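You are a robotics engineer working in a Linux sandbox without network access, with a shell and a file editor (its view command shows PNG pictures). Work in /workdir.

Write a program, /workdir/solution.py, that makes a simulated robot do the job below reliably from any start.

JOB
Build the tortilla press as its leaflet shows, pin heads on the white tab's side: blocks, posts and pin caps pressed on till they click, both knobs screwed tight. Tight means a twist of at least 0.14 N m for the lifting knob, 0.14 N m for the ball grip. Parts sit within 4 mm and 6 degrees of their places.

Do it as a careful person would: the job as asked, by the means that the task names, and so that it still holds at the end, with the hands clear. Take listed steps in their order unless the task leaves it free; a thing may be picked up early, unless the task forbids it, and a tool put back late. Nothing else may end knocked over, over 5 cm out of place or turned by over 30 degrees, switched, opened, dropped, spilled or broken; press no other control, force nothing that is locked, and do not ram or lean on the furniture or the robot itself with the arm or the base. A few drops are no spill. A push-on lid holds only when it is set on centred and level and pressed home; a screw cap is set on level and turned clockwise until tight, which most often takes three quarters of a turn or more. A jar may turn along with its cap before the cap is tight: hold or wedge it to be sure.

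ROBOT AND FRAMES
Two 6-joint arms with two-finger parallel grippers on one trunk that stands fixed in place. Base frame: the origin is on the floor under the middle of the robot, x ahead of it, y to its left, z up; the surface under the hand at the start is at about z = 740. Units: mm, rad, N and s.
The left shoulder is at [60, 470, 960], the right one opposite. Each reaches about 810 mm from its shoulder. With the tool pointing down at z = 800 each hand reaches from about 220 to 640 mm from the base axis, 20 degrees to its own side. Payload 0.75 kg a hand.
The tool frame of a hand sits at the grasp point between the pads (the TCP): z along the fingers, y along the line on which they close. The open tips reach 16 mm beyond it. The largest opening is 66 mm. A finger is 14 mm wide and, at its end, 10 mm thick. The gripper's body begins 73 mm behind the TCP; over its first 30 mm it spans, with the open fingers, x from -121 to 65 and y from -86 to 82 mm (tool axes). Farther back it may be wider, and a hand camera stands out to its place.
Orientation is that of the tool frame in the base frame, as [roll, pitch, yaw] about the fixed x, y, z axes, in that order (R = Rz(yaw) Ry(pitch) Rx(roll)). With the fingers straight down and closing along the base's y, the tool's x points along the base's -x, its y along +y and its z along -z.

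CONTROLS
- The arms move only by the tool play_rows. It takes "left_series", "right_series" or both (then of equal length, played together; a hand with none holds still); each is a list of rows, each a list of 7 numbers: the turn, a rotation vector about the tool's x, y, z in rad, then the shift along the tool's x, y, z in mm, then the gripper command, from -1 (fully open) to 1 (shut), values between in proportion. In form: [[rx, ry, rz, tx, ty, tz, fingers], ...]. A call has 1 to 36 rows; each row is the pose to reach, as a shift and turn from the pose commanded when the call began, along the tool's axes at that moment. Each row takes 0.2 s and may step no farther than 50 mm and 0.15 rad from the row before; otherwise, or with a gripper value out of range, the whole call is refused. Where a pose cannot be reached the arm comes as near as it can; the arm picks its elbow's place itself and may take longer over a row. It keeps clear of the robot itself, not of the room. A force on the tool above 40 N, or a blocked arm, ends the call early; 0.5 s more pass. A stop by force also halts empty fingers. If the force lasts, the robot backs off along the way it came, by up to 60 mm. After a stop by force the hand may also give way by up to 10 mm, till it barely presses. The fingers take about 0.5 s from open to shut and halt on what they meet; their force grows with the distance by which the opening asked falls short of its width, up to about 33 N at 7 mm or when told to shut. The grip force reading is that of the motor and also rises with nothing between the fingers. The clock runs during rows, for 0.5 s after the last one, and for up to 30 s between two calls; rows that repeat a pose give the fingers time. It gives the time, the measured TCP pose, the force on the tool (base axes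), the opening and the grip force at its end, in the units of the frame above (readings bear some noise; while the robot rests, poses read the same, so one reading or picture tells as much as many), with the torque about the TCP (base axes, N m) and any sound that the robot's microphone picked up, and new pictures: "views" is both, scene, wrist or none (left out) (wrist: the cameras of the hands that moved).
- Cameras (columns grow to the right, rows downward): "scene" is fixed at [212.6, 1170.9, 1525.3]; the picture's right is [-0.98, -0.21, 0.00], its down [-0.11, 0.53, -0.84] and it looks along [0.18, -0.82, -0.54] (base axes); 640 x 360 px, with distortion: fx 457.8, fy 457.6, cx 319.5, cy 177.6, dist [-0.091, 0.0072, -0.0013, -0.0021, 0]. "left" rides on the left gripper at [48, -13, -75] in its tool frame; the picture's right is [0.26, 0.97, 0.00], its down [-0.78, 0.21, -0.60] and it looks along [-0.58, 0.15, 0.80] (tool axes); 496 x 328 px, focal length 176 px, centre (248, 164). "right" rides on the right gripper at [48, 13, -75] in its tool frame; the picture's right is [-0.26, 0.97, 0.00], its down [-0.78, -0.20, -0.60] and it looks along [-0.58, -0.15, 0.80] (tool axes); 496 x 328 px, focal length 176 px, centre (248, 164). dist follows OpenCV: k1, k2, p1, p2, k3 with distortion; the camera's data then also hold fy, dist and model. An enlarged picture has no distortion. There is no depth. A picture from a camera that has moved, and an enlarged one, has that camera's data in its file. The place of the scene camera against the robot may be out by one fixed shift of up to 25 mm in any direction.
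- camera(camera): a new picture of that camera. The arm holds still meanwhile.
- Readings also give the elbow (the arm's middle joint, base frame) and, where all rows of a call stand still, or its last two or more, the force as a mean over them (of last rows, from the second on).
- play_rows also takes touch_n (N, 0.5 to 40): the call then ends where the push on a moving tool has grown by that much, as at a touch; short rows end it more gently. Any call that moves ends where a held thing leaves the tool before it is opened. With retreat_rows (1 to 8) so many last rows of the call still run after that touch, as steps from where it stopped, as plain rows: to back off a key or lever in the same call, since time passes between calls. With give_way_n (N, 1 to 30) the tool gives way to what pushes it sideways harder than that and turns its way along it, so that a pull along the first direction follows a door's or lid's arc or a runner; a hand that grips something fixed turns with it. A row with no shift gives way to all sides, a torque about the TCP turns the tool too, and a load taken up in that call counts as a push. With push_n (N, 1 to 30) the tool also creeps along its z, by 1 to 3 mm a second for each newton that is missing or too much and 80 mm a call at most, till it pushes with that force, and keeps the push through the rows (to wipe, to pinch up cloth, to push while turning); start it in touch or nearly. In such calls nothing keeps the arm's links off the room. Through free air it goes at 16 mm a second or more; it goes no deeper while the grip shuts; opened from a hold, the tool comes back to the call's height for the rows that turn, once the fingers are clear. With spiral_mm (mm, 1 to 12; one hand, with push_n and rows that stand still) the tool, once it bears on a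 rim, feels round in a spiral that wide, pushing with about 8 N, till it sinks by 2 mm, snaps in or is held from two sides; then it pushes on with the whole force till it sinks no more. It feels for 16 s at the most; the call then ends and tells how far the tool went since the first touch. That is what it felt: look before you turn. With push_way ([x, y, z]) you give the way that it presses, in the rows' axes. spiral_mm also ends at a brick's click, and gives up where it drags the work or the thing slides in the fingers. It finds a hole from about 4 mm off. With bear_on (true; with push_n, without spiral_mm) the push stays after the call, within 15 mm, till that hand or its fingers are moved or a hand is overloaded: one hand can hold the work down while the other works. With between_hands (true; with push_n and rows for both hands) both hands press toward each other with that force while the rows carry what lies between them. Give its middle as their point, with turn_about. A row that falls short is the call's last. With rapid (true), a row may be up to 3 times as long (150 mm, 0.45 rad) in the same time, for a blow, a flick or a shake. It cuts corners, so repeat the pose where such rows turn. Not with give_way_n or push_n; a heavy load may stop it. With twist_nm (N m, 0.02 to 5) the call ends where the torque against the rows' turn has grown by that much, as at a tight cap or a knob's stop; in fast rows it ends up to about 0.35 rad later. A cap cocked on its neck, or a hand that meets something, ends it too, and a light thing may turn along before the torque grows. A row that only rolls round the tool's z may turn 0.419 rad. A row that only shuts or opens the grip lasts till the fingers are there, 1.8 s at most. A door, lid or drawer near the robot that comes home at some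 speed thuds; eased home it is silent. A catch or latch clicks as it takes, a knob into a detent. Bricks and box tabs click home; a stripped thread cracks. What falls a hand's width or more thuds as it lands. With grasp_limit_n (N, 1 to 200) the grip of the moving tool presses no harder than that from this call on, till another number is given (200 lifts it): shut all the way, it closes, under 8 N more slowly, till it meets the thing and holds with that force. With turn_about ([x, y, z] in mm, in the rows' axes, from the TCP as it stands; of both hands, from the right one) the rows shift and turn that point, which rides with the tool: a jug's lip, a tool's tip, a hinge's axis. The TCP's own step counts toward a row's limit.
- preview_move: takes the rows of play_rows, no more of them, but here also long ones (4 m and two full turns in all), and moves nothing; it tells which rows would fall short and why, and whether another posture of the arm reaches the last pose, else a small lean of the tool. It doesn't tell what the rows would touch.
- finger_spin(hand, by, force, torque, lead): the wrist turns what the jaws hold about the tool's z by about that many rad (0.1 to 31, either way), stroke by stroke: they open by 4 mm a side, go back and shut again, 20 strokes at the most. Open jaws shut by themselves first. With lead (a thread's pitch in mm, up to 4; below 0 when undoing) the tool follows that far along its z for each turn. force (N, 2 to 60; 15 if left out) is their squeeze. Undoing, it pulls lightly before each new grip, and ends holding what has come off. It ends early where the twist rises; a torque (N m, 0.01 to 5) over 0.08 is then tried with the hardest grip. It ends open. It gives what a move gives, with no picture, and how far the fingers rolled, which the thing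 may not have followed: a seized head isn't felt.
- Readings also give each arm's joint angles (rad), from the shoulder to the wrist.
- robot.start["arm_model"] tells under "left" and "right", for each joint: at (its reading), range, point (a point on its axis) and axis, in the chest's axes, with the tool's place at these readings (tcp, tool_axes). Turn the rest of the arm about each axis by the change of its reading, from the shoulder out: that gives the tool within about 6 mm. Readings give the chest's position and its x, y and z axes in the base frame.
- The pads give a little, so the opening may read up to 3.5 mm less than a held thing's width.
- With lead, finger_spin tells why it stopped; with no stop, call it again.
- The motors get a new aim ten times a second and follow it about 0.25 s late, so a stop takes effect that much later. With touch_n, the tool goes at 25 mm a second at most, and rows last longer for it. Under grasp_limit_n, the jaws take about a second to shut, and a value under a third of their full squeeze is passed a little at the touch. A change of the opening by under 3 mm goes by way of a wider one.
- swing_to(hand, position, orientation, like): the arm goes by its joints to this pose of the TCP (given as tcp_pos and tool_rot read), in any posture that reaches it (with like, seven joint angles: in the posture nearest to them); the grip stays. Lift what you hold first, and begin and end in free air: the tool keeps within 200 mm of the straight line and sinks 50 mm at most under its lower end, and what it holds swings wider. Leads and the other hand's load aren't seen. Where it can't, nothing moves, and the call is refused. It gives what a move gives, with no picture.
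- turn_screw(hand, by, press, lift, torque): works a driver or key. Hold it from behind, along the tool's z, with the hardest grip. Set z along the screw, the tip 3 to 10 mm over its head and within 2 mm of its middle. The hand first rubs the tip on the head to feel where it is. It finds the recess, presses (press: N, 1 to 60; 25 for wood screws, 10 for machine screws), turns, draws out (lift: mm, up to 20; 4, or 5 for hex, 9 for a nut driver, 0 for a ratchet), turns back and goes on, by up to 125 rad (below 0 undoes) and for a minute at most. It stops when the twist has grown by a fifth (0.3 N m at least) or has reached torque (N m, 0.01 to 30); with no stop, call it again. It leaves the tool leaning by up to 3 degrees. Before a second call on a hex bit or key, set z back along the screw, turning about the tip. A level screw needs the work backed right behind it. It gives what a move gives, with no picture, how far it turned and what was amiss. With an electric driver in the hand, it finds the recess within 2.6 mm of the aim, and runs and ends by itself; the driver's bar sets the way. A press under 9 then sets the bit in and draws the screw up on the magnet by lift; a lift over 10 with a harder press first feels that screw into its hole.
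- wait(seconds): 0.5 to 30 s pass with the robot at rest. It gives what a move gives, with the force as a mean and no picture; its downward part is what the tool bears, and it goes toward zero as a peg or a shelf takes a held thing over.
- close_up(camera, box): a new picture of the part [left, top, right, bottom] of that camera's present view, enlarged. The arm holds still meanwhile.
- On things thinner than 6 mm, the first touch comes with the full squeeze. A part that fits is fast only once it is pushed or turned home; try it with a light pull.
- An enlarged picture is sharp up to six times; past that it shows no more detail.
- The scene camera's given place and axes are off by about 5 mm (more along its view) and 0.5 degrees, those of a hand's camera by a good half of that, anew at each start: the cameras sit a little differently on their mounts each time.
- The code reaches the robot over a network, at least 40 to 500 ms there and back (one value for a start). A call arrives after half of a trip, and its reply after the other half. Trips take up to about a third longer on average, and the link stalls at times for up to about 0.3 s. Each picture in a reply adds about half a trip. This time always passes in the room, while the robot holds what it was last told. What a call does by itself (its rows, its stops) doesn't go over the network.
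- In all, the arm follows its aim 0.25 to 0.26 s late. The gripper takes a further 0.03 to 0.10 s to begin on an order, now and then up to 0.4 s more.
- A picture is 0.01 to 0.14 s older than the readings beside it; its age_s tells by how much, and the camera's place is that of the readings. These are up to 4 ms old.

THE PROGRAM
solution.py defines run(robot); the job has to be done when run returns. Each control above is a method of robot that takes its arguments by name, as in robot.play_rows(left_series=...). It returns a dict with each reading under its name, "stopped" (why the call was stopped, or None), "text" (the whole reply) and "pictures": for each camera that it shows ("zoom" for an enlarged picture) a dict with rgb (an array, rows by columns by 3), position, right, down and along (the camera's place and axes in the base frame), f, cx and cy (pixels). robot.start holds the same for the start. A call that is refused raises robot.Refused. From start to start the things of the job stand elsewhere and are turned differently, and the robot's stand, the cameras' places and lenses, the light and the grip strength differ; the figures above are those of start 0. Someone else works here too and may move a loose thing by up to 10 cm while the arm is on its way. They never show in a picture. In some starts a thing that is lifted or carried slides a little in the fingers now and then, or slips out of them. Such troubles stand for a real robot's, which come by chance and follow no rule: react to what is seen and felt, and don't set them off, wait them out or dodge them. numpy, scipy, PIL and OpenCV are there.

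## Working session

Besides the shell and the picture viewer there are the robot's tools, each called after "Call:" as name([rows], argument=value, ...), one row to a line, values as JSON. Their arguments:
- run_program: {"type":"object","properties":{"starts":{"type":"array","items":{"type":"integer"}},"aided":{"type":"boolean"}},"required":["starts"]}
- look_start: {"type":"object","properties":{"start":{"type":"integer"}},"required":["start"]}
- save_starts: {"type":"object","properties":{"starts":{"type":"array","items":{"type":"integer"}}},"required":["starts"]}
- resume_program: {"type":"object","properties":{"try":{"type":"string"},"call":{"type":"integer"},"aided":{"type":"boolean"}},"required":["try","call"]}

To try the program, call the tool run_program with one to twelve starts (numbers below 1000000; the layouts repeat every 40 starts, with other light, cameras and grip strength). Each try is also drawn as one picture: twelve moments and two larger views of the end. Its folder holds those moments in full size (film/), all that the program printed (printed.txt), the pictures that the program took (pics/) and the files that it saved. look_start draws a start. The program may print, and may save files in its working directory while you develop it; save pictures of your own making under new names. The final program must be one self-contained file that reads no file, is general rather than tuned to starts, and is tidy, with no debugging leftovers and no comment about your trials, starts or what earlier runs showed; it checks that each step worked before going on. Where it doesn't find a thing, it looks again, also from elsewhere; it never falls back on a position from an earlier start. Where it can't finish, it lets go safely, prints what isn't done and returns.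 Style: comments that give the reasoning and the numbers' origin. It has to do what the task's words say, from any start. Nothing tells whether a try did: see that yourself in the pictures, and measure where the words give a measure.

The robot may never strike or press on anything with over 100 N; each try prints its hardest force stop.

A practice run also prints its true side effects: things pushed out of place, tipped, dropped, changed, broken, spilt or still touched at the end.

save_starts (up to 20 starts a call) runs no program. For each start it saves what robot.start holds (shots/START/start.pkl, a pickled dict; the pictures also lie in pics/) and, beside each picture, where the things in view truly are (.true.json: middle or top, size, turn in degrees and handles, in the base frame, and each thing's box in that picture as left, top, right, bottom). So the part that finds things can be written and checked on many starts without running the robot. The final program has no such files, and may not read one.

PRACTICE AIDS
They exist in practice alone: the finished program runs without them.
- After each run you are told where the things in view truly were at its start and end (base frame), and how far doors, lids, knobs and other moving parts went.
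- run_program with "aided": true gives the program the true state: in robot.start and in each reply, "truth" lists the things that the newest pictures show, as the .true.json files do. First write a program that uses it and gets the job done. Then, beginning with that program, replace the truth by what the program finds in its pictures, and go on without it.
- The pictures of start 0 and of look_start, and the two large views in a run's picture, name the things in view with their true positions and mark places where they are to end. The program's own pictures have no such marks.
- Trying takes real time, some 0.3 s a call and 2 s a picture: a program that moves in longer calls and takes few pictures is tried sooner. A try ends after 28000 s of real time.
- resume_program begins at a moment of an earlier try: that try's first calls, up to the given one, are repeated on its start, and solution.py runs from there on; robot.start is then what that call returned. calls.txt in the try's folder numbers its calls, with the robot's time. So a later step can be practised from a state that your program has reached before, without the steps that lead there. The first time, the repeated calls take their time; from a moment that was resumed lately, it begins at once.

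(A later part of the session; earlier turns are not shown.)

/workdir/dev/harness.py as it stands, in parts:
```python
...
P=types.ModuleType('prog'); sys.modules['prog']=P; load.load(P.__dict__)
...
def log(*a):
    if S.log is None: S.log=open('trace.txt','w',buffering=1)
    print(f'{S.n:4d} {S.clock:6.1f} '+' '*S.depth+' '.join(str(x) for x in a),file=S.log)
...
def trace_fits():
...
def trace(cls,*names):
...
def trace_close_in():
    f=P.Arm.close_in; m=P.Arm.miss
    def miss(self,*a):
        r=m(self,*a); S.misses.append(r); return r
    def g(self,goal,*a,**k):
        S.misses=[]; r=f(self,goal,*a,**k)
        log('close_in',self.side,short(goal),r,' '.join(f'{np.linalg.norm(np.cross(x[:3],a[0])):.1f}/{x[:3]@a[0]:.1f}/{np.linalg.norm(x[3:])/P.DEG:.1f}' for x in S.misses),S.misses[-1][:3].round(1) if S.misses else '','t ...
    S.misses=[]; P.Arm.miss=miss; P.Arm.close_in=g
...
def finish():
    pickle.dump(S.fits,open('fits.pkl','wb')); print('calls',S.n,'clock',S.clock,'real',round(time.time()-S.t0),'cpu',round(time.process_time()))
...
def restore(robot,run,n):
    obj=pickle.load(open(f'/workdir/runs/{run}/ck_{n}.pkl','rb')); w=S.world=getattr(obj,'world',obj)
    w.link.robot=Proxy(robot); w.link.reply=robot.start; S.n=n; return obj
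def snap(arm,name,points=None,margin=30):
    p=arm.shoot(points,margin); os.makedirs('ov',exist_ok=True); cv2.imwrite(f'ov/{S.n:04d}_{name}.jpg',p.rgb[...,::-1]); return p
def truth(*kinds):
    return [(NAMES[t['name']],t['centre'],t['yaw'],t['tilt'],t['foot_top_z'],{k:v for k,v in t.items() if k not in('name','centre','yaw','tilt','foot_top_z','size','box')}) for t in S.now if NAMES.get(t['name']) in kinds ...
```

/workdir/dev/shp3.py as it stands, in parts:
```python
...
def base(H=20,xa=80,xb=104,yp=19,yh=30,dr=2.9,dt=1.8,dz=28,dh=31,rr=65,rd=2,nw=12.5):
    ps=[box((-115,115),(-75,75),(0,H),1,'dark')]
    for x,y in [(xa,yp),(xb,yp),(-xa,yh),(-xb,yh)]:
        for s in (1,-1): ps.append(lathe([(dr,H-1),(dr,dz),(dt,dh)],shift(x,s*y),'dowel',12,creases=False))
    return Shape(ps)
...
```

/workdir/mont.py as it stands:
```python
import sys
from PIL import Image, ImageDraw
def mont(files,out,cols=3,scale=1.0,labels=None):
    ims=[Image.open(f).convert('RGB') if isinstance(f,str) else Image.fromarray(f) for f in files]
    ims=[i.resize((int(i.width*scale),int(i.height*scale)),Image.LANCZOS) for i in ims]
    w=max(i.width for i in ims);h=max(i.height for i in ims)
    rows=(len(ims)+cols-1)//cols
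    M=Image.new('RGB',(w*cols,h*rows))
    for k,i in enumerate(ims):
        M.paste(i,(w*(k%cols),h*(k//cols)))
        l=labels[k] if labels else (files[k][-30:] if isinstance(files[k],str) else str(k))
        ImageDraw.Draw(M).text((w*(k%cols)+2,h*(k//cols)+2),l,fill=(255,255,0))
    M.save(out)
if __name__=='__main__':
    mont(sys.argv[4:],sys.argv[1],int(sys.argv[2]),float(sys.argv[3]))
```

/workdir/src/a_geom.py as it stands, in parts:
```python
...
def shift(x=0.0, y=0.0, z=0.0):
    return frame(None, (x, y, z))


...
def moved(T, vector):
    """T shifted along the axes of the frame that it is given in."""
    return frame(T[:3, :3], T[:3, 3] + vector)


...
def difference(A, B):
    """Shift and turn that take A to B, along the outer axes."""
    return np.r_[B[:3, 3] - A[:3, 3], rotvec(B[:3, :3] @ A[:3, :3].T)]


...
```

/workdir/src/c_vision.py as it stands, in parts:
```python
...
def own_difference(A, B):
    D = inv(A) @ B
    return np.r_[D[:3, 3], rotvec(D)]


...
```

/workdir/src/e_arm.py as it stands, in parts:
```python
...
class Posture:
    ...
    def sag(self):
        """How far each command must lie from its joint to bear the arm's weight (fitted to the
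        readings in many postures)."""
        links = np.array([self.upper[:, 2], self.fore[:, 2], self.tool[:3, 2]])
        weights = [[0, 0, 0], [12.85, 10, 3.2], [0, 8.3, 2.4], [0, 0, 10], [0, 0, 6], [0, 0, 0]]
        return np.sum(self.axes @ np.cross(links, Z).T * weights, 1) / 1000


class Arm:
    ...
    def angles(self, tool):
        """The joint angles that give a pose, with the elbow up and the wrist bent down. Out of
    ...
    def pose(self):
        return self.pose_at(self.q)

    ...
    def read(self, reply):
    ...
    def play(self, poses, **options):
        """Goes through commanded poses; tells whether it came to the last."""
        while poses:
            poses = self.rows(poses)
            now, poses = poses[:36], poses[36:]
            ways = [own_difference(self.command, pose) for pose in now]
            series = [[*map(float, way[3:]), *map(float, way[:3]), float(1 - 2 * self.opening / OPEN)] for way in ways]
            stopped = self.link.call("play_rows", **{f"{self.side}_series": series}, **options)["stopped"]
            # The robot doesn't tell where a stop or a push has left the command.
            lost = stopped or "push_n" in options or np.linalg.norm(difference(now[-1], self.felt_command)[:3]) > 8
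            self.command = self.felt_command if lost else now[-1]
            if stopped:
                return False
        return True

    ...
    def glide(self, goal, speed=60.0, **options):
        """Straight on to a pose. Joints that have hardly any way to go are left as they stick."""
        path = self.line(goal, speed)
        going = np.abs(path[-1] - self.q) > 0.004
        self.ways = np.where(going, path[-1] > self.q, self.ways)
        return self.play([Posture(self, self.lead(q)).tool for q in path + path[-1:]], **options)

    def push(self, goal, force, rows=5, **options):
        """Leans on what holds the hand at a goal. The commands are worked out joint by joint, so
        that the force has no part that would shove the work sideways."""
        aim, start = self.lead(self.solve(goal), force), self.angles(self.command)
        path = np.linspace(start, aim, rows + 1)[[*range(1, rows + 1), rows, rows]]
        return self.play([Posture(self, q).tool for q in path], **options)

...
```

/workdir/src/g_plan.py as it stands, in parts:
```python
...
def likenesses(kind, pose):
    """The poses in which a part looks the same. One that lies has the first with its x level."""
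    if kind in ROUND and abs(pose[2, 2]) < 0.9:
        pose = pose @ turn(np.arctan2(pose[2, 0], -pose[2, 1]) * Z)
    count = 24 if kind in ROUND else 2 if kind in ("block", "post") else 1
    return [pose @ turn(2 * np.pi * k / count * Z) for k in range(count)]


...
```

```bash
cd /workdir && cat runs/013_start18/trace.txt; python3 mont.py v/a.png 4 0.95 runs/013_start18/ov/*.jpg
```

```text
   0    0.0 travel  right [ 330. -440. 1010.]z[ 0.  0. -1.]
   1    3.5 travel  left [433.4 263.2 937.1]z[ 0.  0. -1.]
   3    5.5 fit fingers ok sup 0.82 sur 2.1 n 238 d [ 3.3 -3.8 -0.1] [0.1 0.2 0. ] sd [0.07 0.11 0.21] [0.2 0.2 0.1]
   4    5.5 fit base ok sup 0.87 sur 0.6 n 208 d [ 2.8  1.2 -3. ] [ 0.1 -0.5 -1.1] sd [0.18 0.12 0.25] [0.3 0.3 0.1]
   4    5.5 plan (0.00 left Grip [355. 109. 740.]z[0. 0. 1.])
   4    5.5 16 [[-1.  0.  0.  0.]
 [ 0.  1.  0.  0.]
 [ 0.  0. -1. 23.]
 [ 0.  0.  0.  1.]]
   4    5.5 pick  left block14 Grip [355. 109. 740.]z[0. 0. 1.]
   4    5.5  travel  left [355. 109. 818.]z[ 0.  0. -1.]
   6   10.8  fit block ok sup 0.82 sur 1.9 n 137 d [-0.3  3.3 -1.5] [ 0.4  0.4 -1.1] sd [0.19 0.08 0.47] [0.3 0.4 0.3]
   8   13.5  fit block ok sup 0.86 sur 1.0 n 166 d [-0.2  0.3 -0. ] [-0.2  0.1 -0.1] sd [0.15 0.07 0.32] [0.2 0.3 0.2]
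  10   19.0  close_in left [353.3 109.8 784.8]z[-0. -0. -1.] True 2.5/-3.4/0.4 0.3/0.8/0.1 [ 0.3  0.1 -0.8] trim [-2. -2. -6. -3.  6.  4.] F [ 0.2 -2.7  2.3]
  14   24.8  fit block ok sup 0.79 sur 1.1 n 140 d [ 0.6 -0.   0.3] [ 0.7 -1.   0.2] sd [0.18 0.11 0.29] [0.4 0.4 0.2]
  14   24.8 gap 15.9 [ 0.9   0.06 22.14] [('block', [352.0, 111.0, 780.0], 80.0, 1, [766.0, 793.0], {}), ('block', [417.0, 73.0, 753.0], -34.0, 0, [740.0, 766.0], {})]
  14   24.8 travel  left [451.6 367.6 827.3]z[-0.01  0.01 -1.  ]
  16   32.1 fit base ok sup 0.88 sur 1.3 n 241 d [ 0.2 -1.9  1.1] [ 0.1 -0.1 -0.2] sd [0.08 0.13 0.2 ] [0.3 0.1 0.1]
  17   32.1 fit block ok sup 0.63 sur 1.6 n 143 d [-0.2  0.1 -0.2] [-0.3  1.3 -0. ] sd [0.18 0.09 0.27] [0.3 0.4 0.2]
  19   35.3 fit base ok sup 0.83 sur 0.9 n 281 d [-0.3 -0.3 -0.2] [ 0.   0.1 -0. ] sd [0.09 0.25 0.5 ] [0.3 0.1 0.1]
  20   35.3 fit block ok sup 0.66 sur 0.5 n 142 d [-0.1 -0.  -0. ] [-0.1  0.2 -0. ] sd [0.18 0.09 0.26] [0.3 0.4 0.2]
  28   55.9 close_in left [450.  368.  795.7]z[-0.   -0.01 -1.  ] True 1.6/-2.2/0.3 0.7/-0.3/0.1 1.0/1.0/0.3 1.8/1.1/0.2 1.8/0.2/0.1 1.1/-0.7/0.1 1.7/0.1/0.1 0.8/0.9/0.1 [ 0.6 -0.5 -0.9] trim [ -0.  -1. -10.  -3.   8.   4.] F [0.8 0.  2.2]
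  29   55.9 fit base ok sup 0.84 sur 0.7 n 284 d [0.  0.1 0.1] [ 0.   0.1 -0. ] sd [0.12 0.31 0.64] [0.3 0.1 0.1]
  29   55.9 hover [-0.1 -0.1 13.7] [-0.1 -0.3 -0. ]
  29   55.9 == checkpoint 29 hover
  30   58.8   > play_rows {} heard: snap
  30   58.8 down [-1.  -0.6  0.6] [-0.3  0.1 -0. ] [-4.4  0.1  6.3]
  32   61.5 push 4 [-1.  -0.5  0.3] [-0.2  0.2 -0.1] [-5.64  0.95 16.32] 15.9
  33   63.7 push 8 [-1.  -0.5  0.4] [-0.3  0.4 -0.1] [-4.23  0.49  6.84] 15.9
  34   65.9 push 12 [-1.  -0.4  0.3] [-0.2  0.4 -0. ] [-0.42 -0.03 11.57] 15.9
  35   68.1 push 16 [-1.1 -0.3  0.2] [ 0.   0.2 -0. ] [-1.58 -0.29 20.24] 15.9
  36   70.3 push 22 [-1.4 -0.7 -4.5] [-0.2  0.5 -0. ] [ 0.88 -0.45 22.05] 15.9
  37   72.5 push 28 [-1.6 -0.5 -6.1] [-0.2  0.2 -0. ] [ 5.78 -1.71 30.76] 15.9
  38   72.5 [('base', [421.0, 276.0, 756.0], -89.0, 0, [740.0, 772.0], {}), ('block', [450.0, 368.0, 775.0], -90.0, 0, [762.0, 788.0], {}), ('block', [417.0, 73.0, 753.0], -34.0, 0, [740.0, 766.0], {})]
  39   75.2   > play_rows {} heard: pop
  39   75.2 relaxed [0.  5.5 2.2] [ 0.4  0.4 -0.4] [-1.09  0.34 -7.52]
  39   75.2 let_go  left base8
  40   76.5  = block14
  42   79.0 fit base FAIL sup 0.85 sur 9.3 n 258 d [0.3 3.4 0.4] [ 0.4 -0.1 -1.5] sd [0.08 0.12 0.19] [0.2 0.1 0.1]
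  43   79.0 fit block ok sup 0.81 sur 0.7 n 131 d [0.9 0.5 0.4] [-0.2 -0.2 -1. ] sd [0.19 0.09 0.49] [0.3 0.5 0.3]
  43   79.0 end [0.9 5.9 2.6] [ 0.2  0.2 -1.4] [('base', [425.0, 276.0, 756.0], -91.0, 0, [740.0, 772.0], {}), ('block', [456.0, 367.0, 776.0], -91.0, 0, [763.0, 789.0], {}), ('block', [417.0, 73.0, 753.0], -34.0, 0, [740.0, 766.0], {})]
  43   79.0 == checkpoint 43 block done
  43   79.0 plan (0.00 left Grip [417.  73. 740.]z[0. 0. 1.])
  43   79.0 16 [[-1.  0.  0.  0.]
 [ 0.  1.  0.  0.]
 [ 0.  0. -1. 23.]
 [ 0.  0.  0.  1.]]
  43   79.0 pick  left block15 Grip [417.  73. 740.]z[0. 0. 1.]
  43   79.0  travel  left [417.  73. 818.]z[ 0.  0. -1.]
  45   83.5  fit block ok sup 0.77 sur 3.4 n 143 d [-0.7  0.5 -2.9] [1.1 0.3 0.8] sd [0.15 0.08 0.47] [0.3 0.3 0.3]
  47   86.1  fit block ok sup 0.69 sur 2.7 n 168 d [-0.6 -0.3  0.5] [-0.4 -0.  -0.5] sd [0.14 0.07 0.33] [0.2 0.3 0.2]
  49   91.5  close_in left [416.6  73.1 784.8]z[ 0.  0. -1.] True 1.8/-0.1/0.7 0.6/0.4/0.3 [-0.6 -0.  -0.4] trim [  0.   1. -14.   9.  15.  -7.] F [-3.1  3.4  2.4]
  53   96.7  fit block FAIL sup 0.56 sur 0.9 n 142 d [-0.8 -0.   0.1] [-0.4 -0.3  0. ] sd [0.18 0.11 0.31] [0.4 0.4 0.3]
  54   96.7  fit block FAIL sup 0.56 sur 0.5 n 111 d [-0.8  0.   0. ] [-0.3 -0.2  0.1] sd [0.21 0.12 0.36] [0.4 0.5 0.3]
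  54   96.7  !! Trouble("the block can't be seen in the fingers")
```

View /workdir/v/a.png

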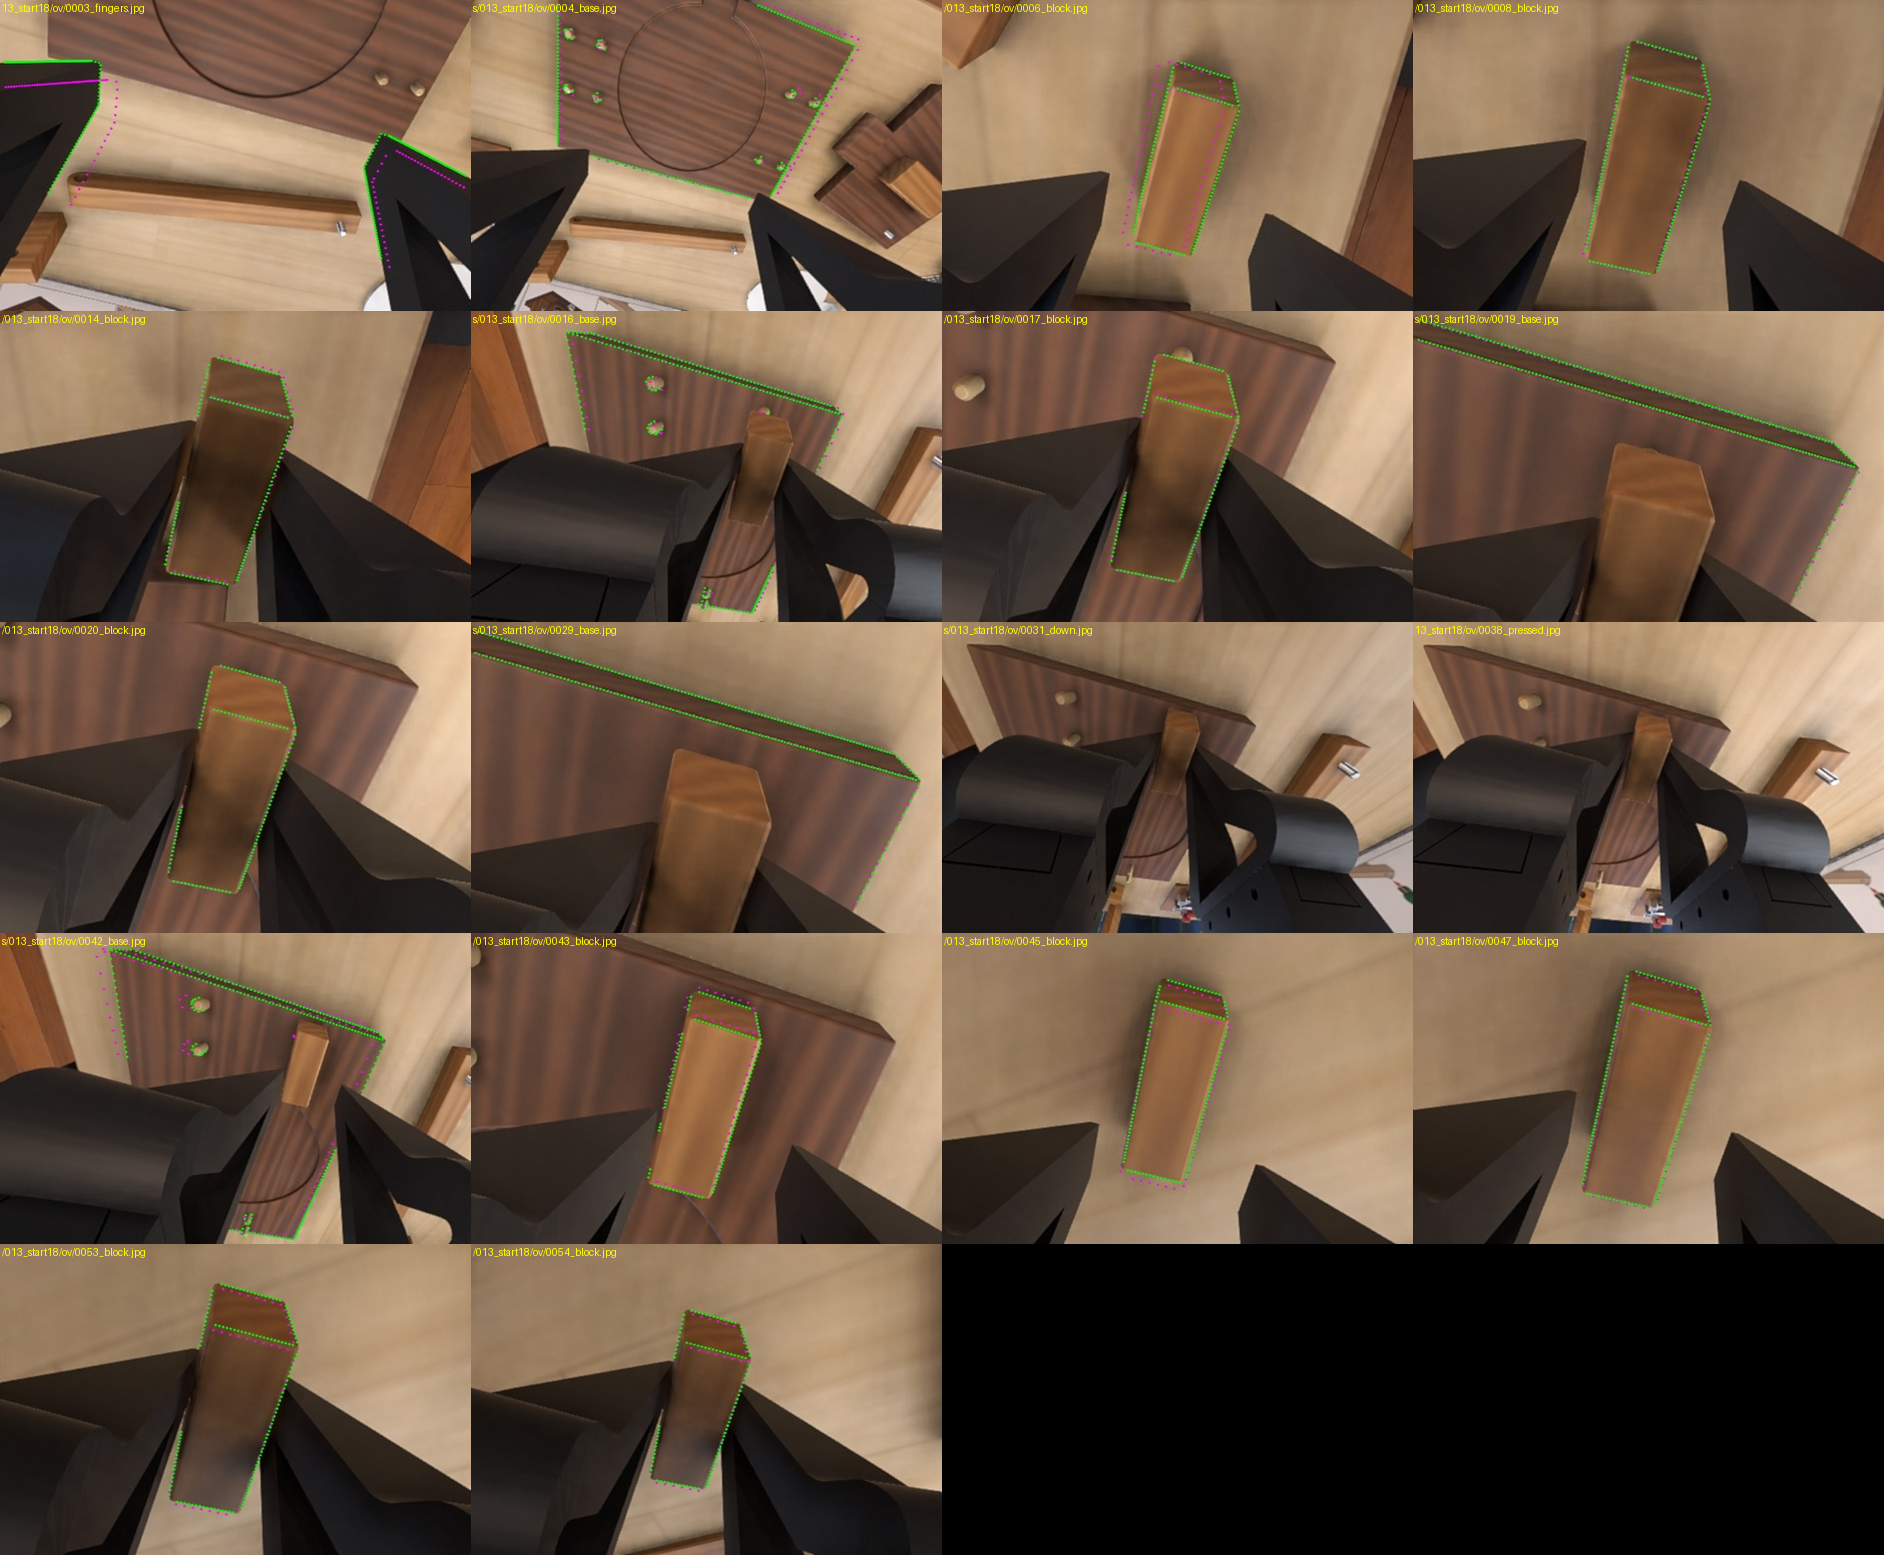

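```bash
cd /workdir && python3 - <<'E'
p='/workdir/src/e_arm.py'; s=open(p).read()
s=s.replace('''lost = stopped or "push_n" in options or np.linalg.norm(difference(now[-1], self.felt_command)[:3]) > 8''','''lost = stopped or "push_n" in options''')
open(p,'w').write(s)
E
cat >> dev/harness.py <<'E'
def state(arm):
    c=arm.angles(arm.command); f=arm.angles(arm.felt_command); r=arm.link.reply
    return f"F {arm.force.round(1)} inst {r[arm.side+'_wrist_force']} T {r[arm.side+'_torque']} cmd-q-sag {((c-arm.q-P.Posture(arm,arm.q).sag())*1000).round(0)} felt-cmd {((f-c)*1000).round(0)} gap {arm.gap}"
E
cat > solution.py <<'E'
import sys; sys.path.insert(0,'/workdir/dev')
from harness import *
from prog import *
def run(robot):
    trace_fits(); trace_close_in(); trace(World,'travel'); trace(Hands,'pick','let_go')
    H=restore(robot,'013_start18',29); w=H.world; L,R=w.arms; arm=L; part=L.load; base=w.all('base')[0]
    try:
            seat=min(likenesses('block',shift(-AXLE_X,HINGE_ROW,DECK)),key=lambda s:np.linalg.norm(own_difference(base.pose@s,part.pose)[3:]))
            tool=lambda back:moved(base.pose@seat,back*Z)@inv(part.place.value)
            off=lambda:(lambda d:f'{d[:3].round(1)} {(d[3:]/DEG).round(1)}')(own_difference(base.pose@seat,part.pose))
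            log('start',off(),state(arm))
            for z in (9,7,5,3,1,-1,-3):
                arm.glide(tool(z),15); log('down',z,off(),state(arm))
            snap(arm,'down'); log(truth('block','base')[:2])
            for f in (2,4,8,14,20,8,2,0):
                arm.push(tool(0),-f*Z); log('push',f,off(),state(arm))
            snap(arm,'pressed'); log(truth('block','base')[:2])
            for f in (1,2,3,4,5,6,8,10):
                arm.push(tool(0),f*Z); log('pull',f,off(),state(arm))
                if 'pop' in w.link.reply['text'] or own_difference(base.pose@seat,part.pose)[2]>8: break
            snap(arm,'pulled'); log(truth('block','base')[:2])
    except Exception: traceback.print_exc()
    finally: finish()
E
```

```text
(no output)
```

Call:
resume_program(try="013_start18", call=29, aided=true)

```text
start 18: the program ran to its end; ended at 102 s after 26 calls; force stops 0; side effects: p hinge a is still touched; picture: runs/014_start18/film.png
truly, at the start (base frame, mm): press base middle [421.0, 276.0, 756.0], turned -90.0 degrees; pressing disc middle [655.0, 534.0, 751.0], turned 179.0 degrees; top plate middle [426.0, 520.0, 759.0], turned 74.0 degrees; press lever middle [582.0, 285.0, 756.0], turned -81.0 degrees; long pin middle [579.0, 91.0, 758.0], turned 90.0 degrees; short pin middle [568.0, 57.0, 758.0], turned 90.0 degrees; hinge block middle [355.0, 109.0, 753.0], turned 80.0 degrees; hinge block middle [417.0, 73.0, 753.0], turned -34.0 degrees; lever post middle [645.0, 151.0, 773.0], turned 105.0 degrees; lever post middle [428.0, -38.0, 773.0], turned 109.0 degrees; pin cap middle [575.0, 23.0, 757.0], turned 90.0 degrees; pin cap middle [575.0, -11.0, 757.0], turned 90.0 degrees; lifting knob middle [347.0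, -2.0, 750.0], turned -109.0 degrees; ball grip middle [644.0, -74.0, 759.0], turned -27.0 degrees; pin rest middle [575.0, 40.0, 748.0], turned -90.0 degrees
truly, at the end (base frame, mm): press base middle [423.0, 275.0, 756.0], turned -90.0 degrees; pressing disc middle [655.0, 534.0, 751.0], turned 179.0 degrees; top plate middle [426.0, 520.0, 759.0], turned 74.0 degrees; press lever middle [582.0, 285.0, 756.0], turned -81.0 degrees; long pin middle [579.0, 91.0, 758.0], turned 90.0 degrees; short pin middle [568.0, 57.0, 758.0], turned 90.0 degrees; hinge block middle [454.0, 367.0, 782.0], turned -90.0 degrees; hinge block middle [417.0, 73.0, 753.0], turned -34.0 degrees; lever post middle [645.0, 151.0, 773.0], turned 105.0 degrees; lever post middle [428.0, -38.0, 773.0], turned 109.0 degrees; pin cap middle [575.0, 23.0, 757.0], turned 90.0 degrees; pin cap middle [575.0, -11.0, 757.0], turned 90.0 degrees; lifting knob middle [347.0, -2.0, 750.0], turned -109.0 degrees; pin rest middle [575.0, 40.0, 748.0], turned -90.0 degrees; mill paddle middle [535.0, 730.0, 786.0], turned 120.0 degrees; sieve disc middle [400.0, 735.0, 751.0], turned 90.0 degrees
calls 55 clock 101.6 real 192 cpu 1
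```

```bash
cd /workdir && ls runs | tail -2; cat runs/014*/trace.txt; head -5 runs/014*/calls.txt; tail -2 runs/014*/calls.txt
```

```text
013_start18
014_start18
  29   55.0 start [-0.1 -0.1 13.7] [-0.1 -0.3 -0. ] F [0.8 0.  2.2] inst [-2.5, 0.4, 1.6] T [-0.03, -0.19, 0.01] cmd-q-sag [-3. 10. -0. -2.  2.  3.] felt-cmd [ 3. -5.  7.  1. -4.  1.] gap 15.9
  30   56.8 down 9 [-2.2 -2.8 10.3] [-0.7  0.1  0.1] F [-7.2  1.8 11.5] inst [-7.2, 1.8, 11.5] T [0.17, 0.25, 0.0] cmd-q-sag [  0.  14.  -4.  -6. -10.   8.] felt-cmd [-0. 23.  8.  7.  5. -8.] gap 15.8
  31   58.4 down 7 [-1.4 -1.1  7.1] [-0.3  0.1 -0.1] F [-3.1  0.9  3.6] inst [-3.1, 0.9, 3.6] T [0.09, 0.09, -0.01] cmd-q-sag [ 6. 10. -2. -3. -1.  7.] felt-cmd [-6.  1.  2.  3. -1. -7.] gap 15.8
  32   59.8 down 5 [-1.1 -1.3  4.5] [-0.4  0.1 -0.1] F [-2.6  2.1  3.7] inst [-2.6, 2.1, 3.7] T [0.08, 0.13, -0.04] cmd-q-sag [ 5.  8. -2. -3. -2.  7.] felt-cmd [ 2.  3.  1.  4. -0. -5.] gap 15.8
  33   61.2 down 3 [-0.3 -0.9  3.2] [-0.3  0.2 -0.2] F [0.2 0.4 3.6] inst [0.2, 0.4, 3.6] T [0.07, 0.13, -0.01] cmd-q-sag [ 3.  9. -0. -1. -3.  4.] felt-cmd [-1.  1.  5.  2.  0. -4.] gap 15.8
  34   62.6 down 1 [-0.4 -1.   1.7] [-0.3  0.2 -0.2] F [0.1 0.9 5.6] inst [0.1, 0.9, 5.6] T [0.09, 0.14, -0.03] cmd-q-sag [ 3. 11. -1. -1. -4.  4.] felt-cmd [ 1.  6.  8.  2.  1. -2.] gap 15.8
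  35   64.0   > play_rows {} heard: snap
  35   64.0 down -1 [-0.9 -0.7  0.7] [-0.3  0.2 -0.2] F [-4.4  1.9 10.3] inst [-4.4, 1.9, 10.3] T [0.1, -0.01, 0.0] cmd-q-sag [ 5. 13.  0. -1. -7.  6.] felt-cmd [-0. 21.  8.  2.  6. -6.] gap 15.8
  36   65.4 down -3 [-0.9 -0.7  0.6] [-0.3  0.2 -0.2] F [-7.7  3.7 13.5] inst [-7.7, 3.7, 13.5] T [0.03, -0.09, -0.02] cmd-q-sag [  5.  17.   1.  -1. -12.   6.] felt-cmd [ 5. 29.  7.  2. 13. -4.] gap 15.8
  37   65.4 [('base', [421.0, 276.0, 756.0], -90.0, 0, [740.0, 772.0], {}), ('block', [451.0, 368.0, 775.0], -90.0, 0, [762.0, 788.0], {})]
  38   68.1 push 2 [-0.7 -0.6  0.6] [-0.3  0.2 -0.2] F [-1.3  1.4 13.4] inst [-0.4, 2.0, 13.1] T [0.01, 0.12, -0.03] cmd-q-sag [ 4. 16.  4. -1. -4.  6.] felt-cmd [ 1. 26. 13.  1.  2. -4.] gap 15.8
  39   70.3 push 4 [-0.8 -0.6  0.5] [-0.2  0.2 -0.3] F [-2.3  1.7 14.9] inst [-2.0, 1.9, 14.2] T [-0.1, -0.05, 0.01] cmd-q-sag [ 4. 24.  5.  1. -1.  5.] felt-cmd [ 2. 25. 14. -2.  2. -6.] gap 15.8
  40   72.6 push 8 [-0.8 -0.5  0.3] [-0.1  0.4 -0.4] F [-5.   2.1 22.4] inst [-5.2, 1.2, 22.7] T [0.04, -0.2, -0.06] cmd-q-sag [ 3. 36. 11.  4.  0.  3.] felt-cmd [ 1. 38. 16. -2.  3.  1.] gap 15.8
  41   74.8 push 14 [-1.  -0.8 -5.1] [-0.3  0.5 -0.4] F [ 3.8  0.2 21.4] inst [3.5, -0.1, 22.3] T [-0.09, -0.16, -0.01] cmd-q-sag [ 2. 42. 20.  5. 11.  1.] felt-cmd [ 4. 28. 18. -6. -8. -1.] gap 15.8
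  42   76.9 push 20 [-0.9 -0.4 -6. ] [-0.2  0.5 -0.4] F [ 5.8  0.3 30.4] inst [4.7, 0.5, 30.9] T [0.05, -0.31, 0.0] cmd-q-sag [ 2. 59. 28.  6. 15.  1.] felt-cmd [  8.  40.  26.  -4. -10.  -1.] gap 15.9
  43   79.1 push 8 [-0.8 -0.6 -5.7] [-0.4  0.6 -0.4] F [ 0.4  0.9 13.1] inst [0.0, 2.0, 12.9] T [-0.1, -0.57, -0.02] cmd-q-sag [ 1. 19. 14.  8.  8. -1.] felt-cmd [ 4. 27.  9. -7.  2.  3.] gap 15.9
  44   81.3   > play_rows {} heard: pop
  44   81.3 push 2 [-0.8 -1.3 -5.3] [-0.7  0.6 -0.1] F [1.  0.4 1.4] inst [1.0, 1.4, 0.9] T [-0.08, -0.2, 0.04] cmd-q-sag [ 2. -0.  7.  5.  1. -2.] felt-cmd [ 2.  6. -2. -6.  2.  0.] gap 15.7
  45   83.5 push 0 [-0.9 -2.2 -5.1] [-0.8  0.7 -0.1] F [ 1.4 -0.2 -1.9] inst [1.6, 0.3, -1.5] T [-0.05, -0.19, 0.03] cmd-q-sag [ 0. -6.  4.  7. -3. -5.] felt-cmd [ 1.  1. -3. -7.  6.  3.] gap 15.7
  46   83.5 [('base', [421.0, 276.0, 756.0], -89.0, 0, [740.0, 772.0], {}), ('block', [449.0, 368.0, 775.0], -90.0, 1, [762.0, 789.0], {})]
  47   86.2 pull 1 [-0.5 -1.6 -4.6] [-0.6  0.6 -0.4] F [ 5.2 -0.7  0.1] inst [4.5, -0.6, 1.1] T [0.09, 0.09, -0.06] cmd-q-sag [ 1. -7.  1.  6.  1.  0.] felt-cmd [ 2.  6.  7. -4. -3.  4.] gap 15.7
  48   88.4 pull 2 [-0.2 -1.6 -4.2] [-0.6  0.5 -0.4] F [ 2.6 -0.2 -1.8] inst [2.7, 0.7, -1.6] T [0.0, -0.15, -0.1] cmd-q-sag [ 0. -9. -1.  4.  1.  1.] felt-cmd [ 1.  4.  4. -3.  1.  6.] gap 15.7
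  49   90.6 pull 3 [-0.3 -0.9 -4. ] [-0.5  0.5 -0.3] F [ 1.4  0.5 -2.1] inst [4.3, -0.6, -2.0] T [0.12, 0.16, -0.01] cmd-q-sag [  1. -13.  -1.   5.   1.  -0.] felt-cmd [ 4.  4. -2. -4. -4.  1.] gap 15.7
  50   92.8 pull 4 [-0.2 -0.9 -3.9] [-0.5  0.4 -0.3] F [ 1.5  0.3 -4.2] inst [0.9, 0.3, -4.6] T [0.01, -0.21, -0.03] cmd-q-sag [  2. -16.  -3.   2.   1.   2.] felt-cmd [ 1.  4.  0. -1.  2.  0.] gap 15.7
  51   95.0 pull 5 [-0.1 -0.6 -3.4] [-0.4  0.4 -0. ] F [ 4.6 -0.6 -4.7] inst [6.2, -0.4, -5.3] T [0.03, 0.2, 0.0] cmd-q-sag [  1. -18.  -4.   3.   1.  -3.] felt-cmd [ 2.  0.  3. -3. -4.  2.] gap 15.7
  52   97.2 pull 6 [-0.1 -0.6 -3.1] [-0.5  0.4  0.1] F [ 2.1  0.2 -4.7] inst [1.4, 0.7, -4.7] T [-0.02, 0.01, 0.06] cmd-q-sag [  2. -21.  -4.   2.  -2.  -4.] felt-cmd [ 3.  5.  0. -3.  1.  0.] gap 15.7
  53   99.4 pull 8 [ 0.3  0.1 -1.3] [-0.4  0.3 -0.3] F [-1.2  1.2 -6.4] inst [-0.3, 1.1, -5.9] T [0.04, -0.17, -0.06] cmd-q-sag [  1. -24.  -6.   2.  -5.   3.] felt-cmd [ 3.  5. -5.  0.  7.  1.] gap 15.7
  54  101.6 pull 10 [1.1 2.4 1.4] [ 0.2  0.  -0.3] F [ 0.5 -0.1 -6.8] inst [-0.1, -0.4, -7.4] T [-0.05, -0.19, -0.01] cmd-q-sag [  2. -23.  -9.  -2.   0.   6.] felt-cmd [-2.  3.  1.  2.  3. -6.] gap 15.7
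  55  101.6 [('base', [423.0, 275.0, 756.0], -90.0, 0, [740.0, 772.0], {}), ('block', [454.0, 367.0, 782.0], -90.0, 1, [769.0, 795.0], {})]
1 3.5 s play_rows
2 5.5 s play_rows
3 5.6 s close_up
4 6.4 s close_up
5 10.6 s play_rows
54 101.6 s play_rows
55 101.9 s close_up
```

```bash
cd /workdir && python3 - <<'E'
s=open('solution.py').read()
a=s.index("            for z in (9,7"); b=s.index("    except Exception")
s=s[:a]+'''            for z in (5,1,-1,-3,-5):
                arm.glide(tool(z),15); log('down',z,off(),state(arm))
                if 'snap' in w.link.reply['text']: break
            snap(arm,'down'); log(truth('block','base')[:2])
            for z in (1,3,5,8,12,16,22,30):
                arm.glide(tool(z),15); log('pull',z,off(),state(arm))
                if z in(8,16,30): snap(arm,'pulled'); log(truth('block','base')[:2])
                if 'pop' in w.link.reply['text']: break
'''+s[b:]
open('solution.py','w').write(s)
E
```

```text
(no output)
```

Call:
resume_program(try="013_start18", call=29, aided=true)

```text
start 18: the program ran to its end; ended at 75 s after 14 calls; force stops 0; side effects: p hinge a is still touched; picture: runs/015_start18/film.png
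truly, at the start (base frame, mm): press base middle [421.0, 276.0, 756.0], turned -90.0 degrees; pressing disc middle [655.0, 534.0, 751.0], turned 179.0 degrees; top plate middle [426.0, 520.0, 759.0], turned 74.0 degrees; press lever middle [582.0, 285.0, 756.0], turned -81.0 degrees; long pin middle [579.0, 91.0, 758.0], turned 90.0 degrees; short pin middle [568.0, 57.0, 758.0], turned 90.0 degrees; hinge block middle [355.0, 109.0, 753.0], turned 80.0 degrees; hinge block middle [417.0, 73.0, 753.0], turned -34.0 degrees; lever post middle [645.0, 151.0, 773.0], turned 105.0 degrees; lever post middle [428.0, -38.0, 773.0], turned 109.0 degrees; pin cap middle [575.0, 23.0, 757.0], turned 90.0 degrees; pin cap middle [575.0, -11.0, 757.0], turned 90.0 degrees; lifting knob middle [347.0, -2.0, 750.0], turned -109.0 degrees; ball grip middle [644.0, -74.0, 759.0], turned -27.0 degrees; pin rest middle [575.0, 40.0, 748.0], turned -90.0 degrees
truly, at the end (base frame, mm): press base middle [419.0, 278.0, 769.0], turned -90.0 degrees; pressing disc middle [655.0, 534.0, 751.0], turned 179.0 degrees; top plate middle [426.0, 520.0, 759.0], turned 74.0 degrees; press lever middle [582.0, 285.0, 756.0], turned -81.0 degrees; long pin middle [579.0, 91.0, 758.0], turned 90.0 degrees; short pin middle [568.0, 57.0, 758.0], turned 90.0 degrees; hinge block middle [450.0, 366.0, 799.0], turned -90.0 degrees; hinge block middle [417.0, 73.0, 753.0], turned -34.0 degrees; lever post middle [645.0, 151.0, 773.0], turned 105.0 degrees; lever post middle [428.0, -38.0, 773.0], turned 109.0 degrees; pin cap middle [575.0, 23.0, 757.0], turned 90.0 degrees; pin cap middle [575.0, -11.0, 757.0], turned 90.0 degrees; lifting knob middle [347.0, -2.0, 750.0], turned -109.0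 degrees; ball grip middle [644.0, -74.0, 759.0], turned -27.0 degrees; pin rest middle [575.0, 40.0, 748.0], turned -90.0 degrees; mill paddle middle [535.0, 730.0, 786.0], turned 120.0 degrees
calls 43 clock 74.1 real 36 cpu 1
```

```bash
cd /workdir && cat runs/015*/trace.txt; python3 mont.py v/a.png 4 0.95 runs/014_start18/ov/*.jpg runs/015_start18/ov/*.jpg
```

```text
  29   55.0 start [-0.1 -0.1 13.7] [-0.1 -0.3 -0. ] F [0.8 0.  2.2] inst [-2.3, 0.4, 0.8] T [-0.05, -0.18, 0.05] cmd-q-sag [-3. 10. -0. -2.  2.  3.] felt-cmd [ 3. -5.  7.  1. -4.  1.] gap 15.9
  30   57.0 down 5 [-2.  -2.1 10.1] [-0.5 -0.   0.1] F [-9.5  1.7 17.6] inst [-9.5, 1.7, 17.6] T [0.15, 0.3, 0.02] cmd-q-sag [  1.  23.  -4.  -7. -15.   9.] felt-cmd [ -4.  33.  14.   8.  10. -11.] gap 15.7
  31   58.8   > play_rows {} heard: snap
  31   58.8 down 1 [-0.8 -0.8  0.8] [-0.3  0.2  0.1] F [-3.6  2.2  4.9] inst [-3.6, 2.2, 4.9] T [0.1, -0.13, -0.02] cmd-q-sag [ 4.  8. -0. -1. -1.  0.] felt-cmd [2. 9. 2. 3. 3. 1.] gap 15.7
  32   58.8 [('base', [421.0, 276.0, 756.0], -90.0, 0, [740.0, 772.0], {}), ('block', [450.0, 368.0, 775.0], -89.0, 0, [762.0, 788.0], {})]
  33   60.5 pull 1 [-0.8 -0.8  0.7] [-0.3  0.2  0.1] F [-5.   2.2  7. ] inst [-5.8, 1.4, 7.8] T [0.06, -0.12, 0.0] cmd-q-sag [ 4.  8. -1. -1. -1.  0.] felt-cmd [ 1. 16.  4.  2.  3. -0.] gap 15.7
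  34   61.9 pull 3 [-0.7 -0.9  0.9] [-0.3  0.3 -0. ] F [ 7.9 -1.6 -4.7] inst [7.9, -1.6, -4.7] T [-0.04, 0.17, 0.07] cmd-q-sag [  3. -17.  -1.   0.   3.   1.] felt-cmd [-0. -1.  5. -2. -6. -5.] gap 15.7
  35   63.3 pull 5 [-0.3 -2.5  0.8] [-0.7  0.3  0.4] F [ 8.7 -1.6 -6.9] inst [8.7, -1.6, -6.9] T [0.16, -0.11, -0.03] cmd-q-sag [  2. -21.  -2.   3.   2.  -6.] felt-cmd [ 1. -2.  5. -1. -0.  8.] gap 15.7
  36   65.1 pull 8 [ 0.1 -3.4  2.3] [-0.8  0.4  0.5] F [ 5.5 -1.3 -8.2] inst [5.5, -1.3, -8.2] T [0.11, -0.25, 0.13] cmd-q-sag [ -0. -25.  -3.   6.   4. -17.] felt-cmd [ 3. -1.  1. -5.  0.  9.] gap 15.7
  37   65.1 [('base', [420.0, 275.0, 757.0], -89.0, 0, [740.0, 774.0], {}), ('block', [448.0, 368.0, 777.0], -89.0, 0, [764.0, 790.0], {})]
  38   67.4 pull 12 [-0.6 -4.6  4.7] [-1.1  0.4  0.5] F [ 1.6 -1.6 -8.9] inst [1.6, -1.6, -8.9] T [0.18, -0.4, 0.04] cmd-q-sag [ -7. -28.  -5.   4.   4. -14.] felt-cmd [ 1.  1. -3. -1.  2. 12.] gap 15.7
  39   69.4 pull 16 [-0.5 -2.3 10.6] [-0.8  0.3  0. ] F [ 5.3 -1.8 -8.3] inst [5.3, -1.8, -8.3] T [0.21, -0.03, -0.07] cmd-q-sag [ -5. -26.  -6.   3.   1.  -3.] felt-cmd [ 2. -3.  2.  0. -2.  8.] gap 16.0
  40   69.4 [('base', [420.0, 277.0, 761.0], -90.0, 3, [740.0, 783.0], {}), ('block', [449.0, 368.0, 785.0], -90.0, 3, [771.0, 799.0], {})]
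  41   71.8 pull 22 [ 0.5 -3.1 16.3] [-0.7  0.2  0.3] F [ 3.6 -2.1 -9.9] inst [3.6, -2.1, -9.9] T [0.05, -0.37, 0.04] cmd-q-sag [ -7. -24. -11.   1.   6.  -8.] felt-cmd [ 1. -6.  4.  0. -0.  6.] gap 16.0
  42   74.1 pull 30 [ 0.7 -3.2 23.9] [-1.   0.2  0.1] F [ 4.7 -1.4 -9.1] inst [4.7, -1.4, -9.1] T [0.16, -0.11, 0.06] cmd-q-sag [ -7. -27.  -7.  -0.  -0.  -4.] felt-cmd [ 7. -3. -0.  2.  1.  0.] gap 16.0
  43   74.1 [('base', [419.0, 278.0, 769.0], -90.0, 7, [739.0, 799.0], {}), ('block', [450.0, 366.0, 799.0], -90.0, 7, [784.0, 815.0], {})]
```

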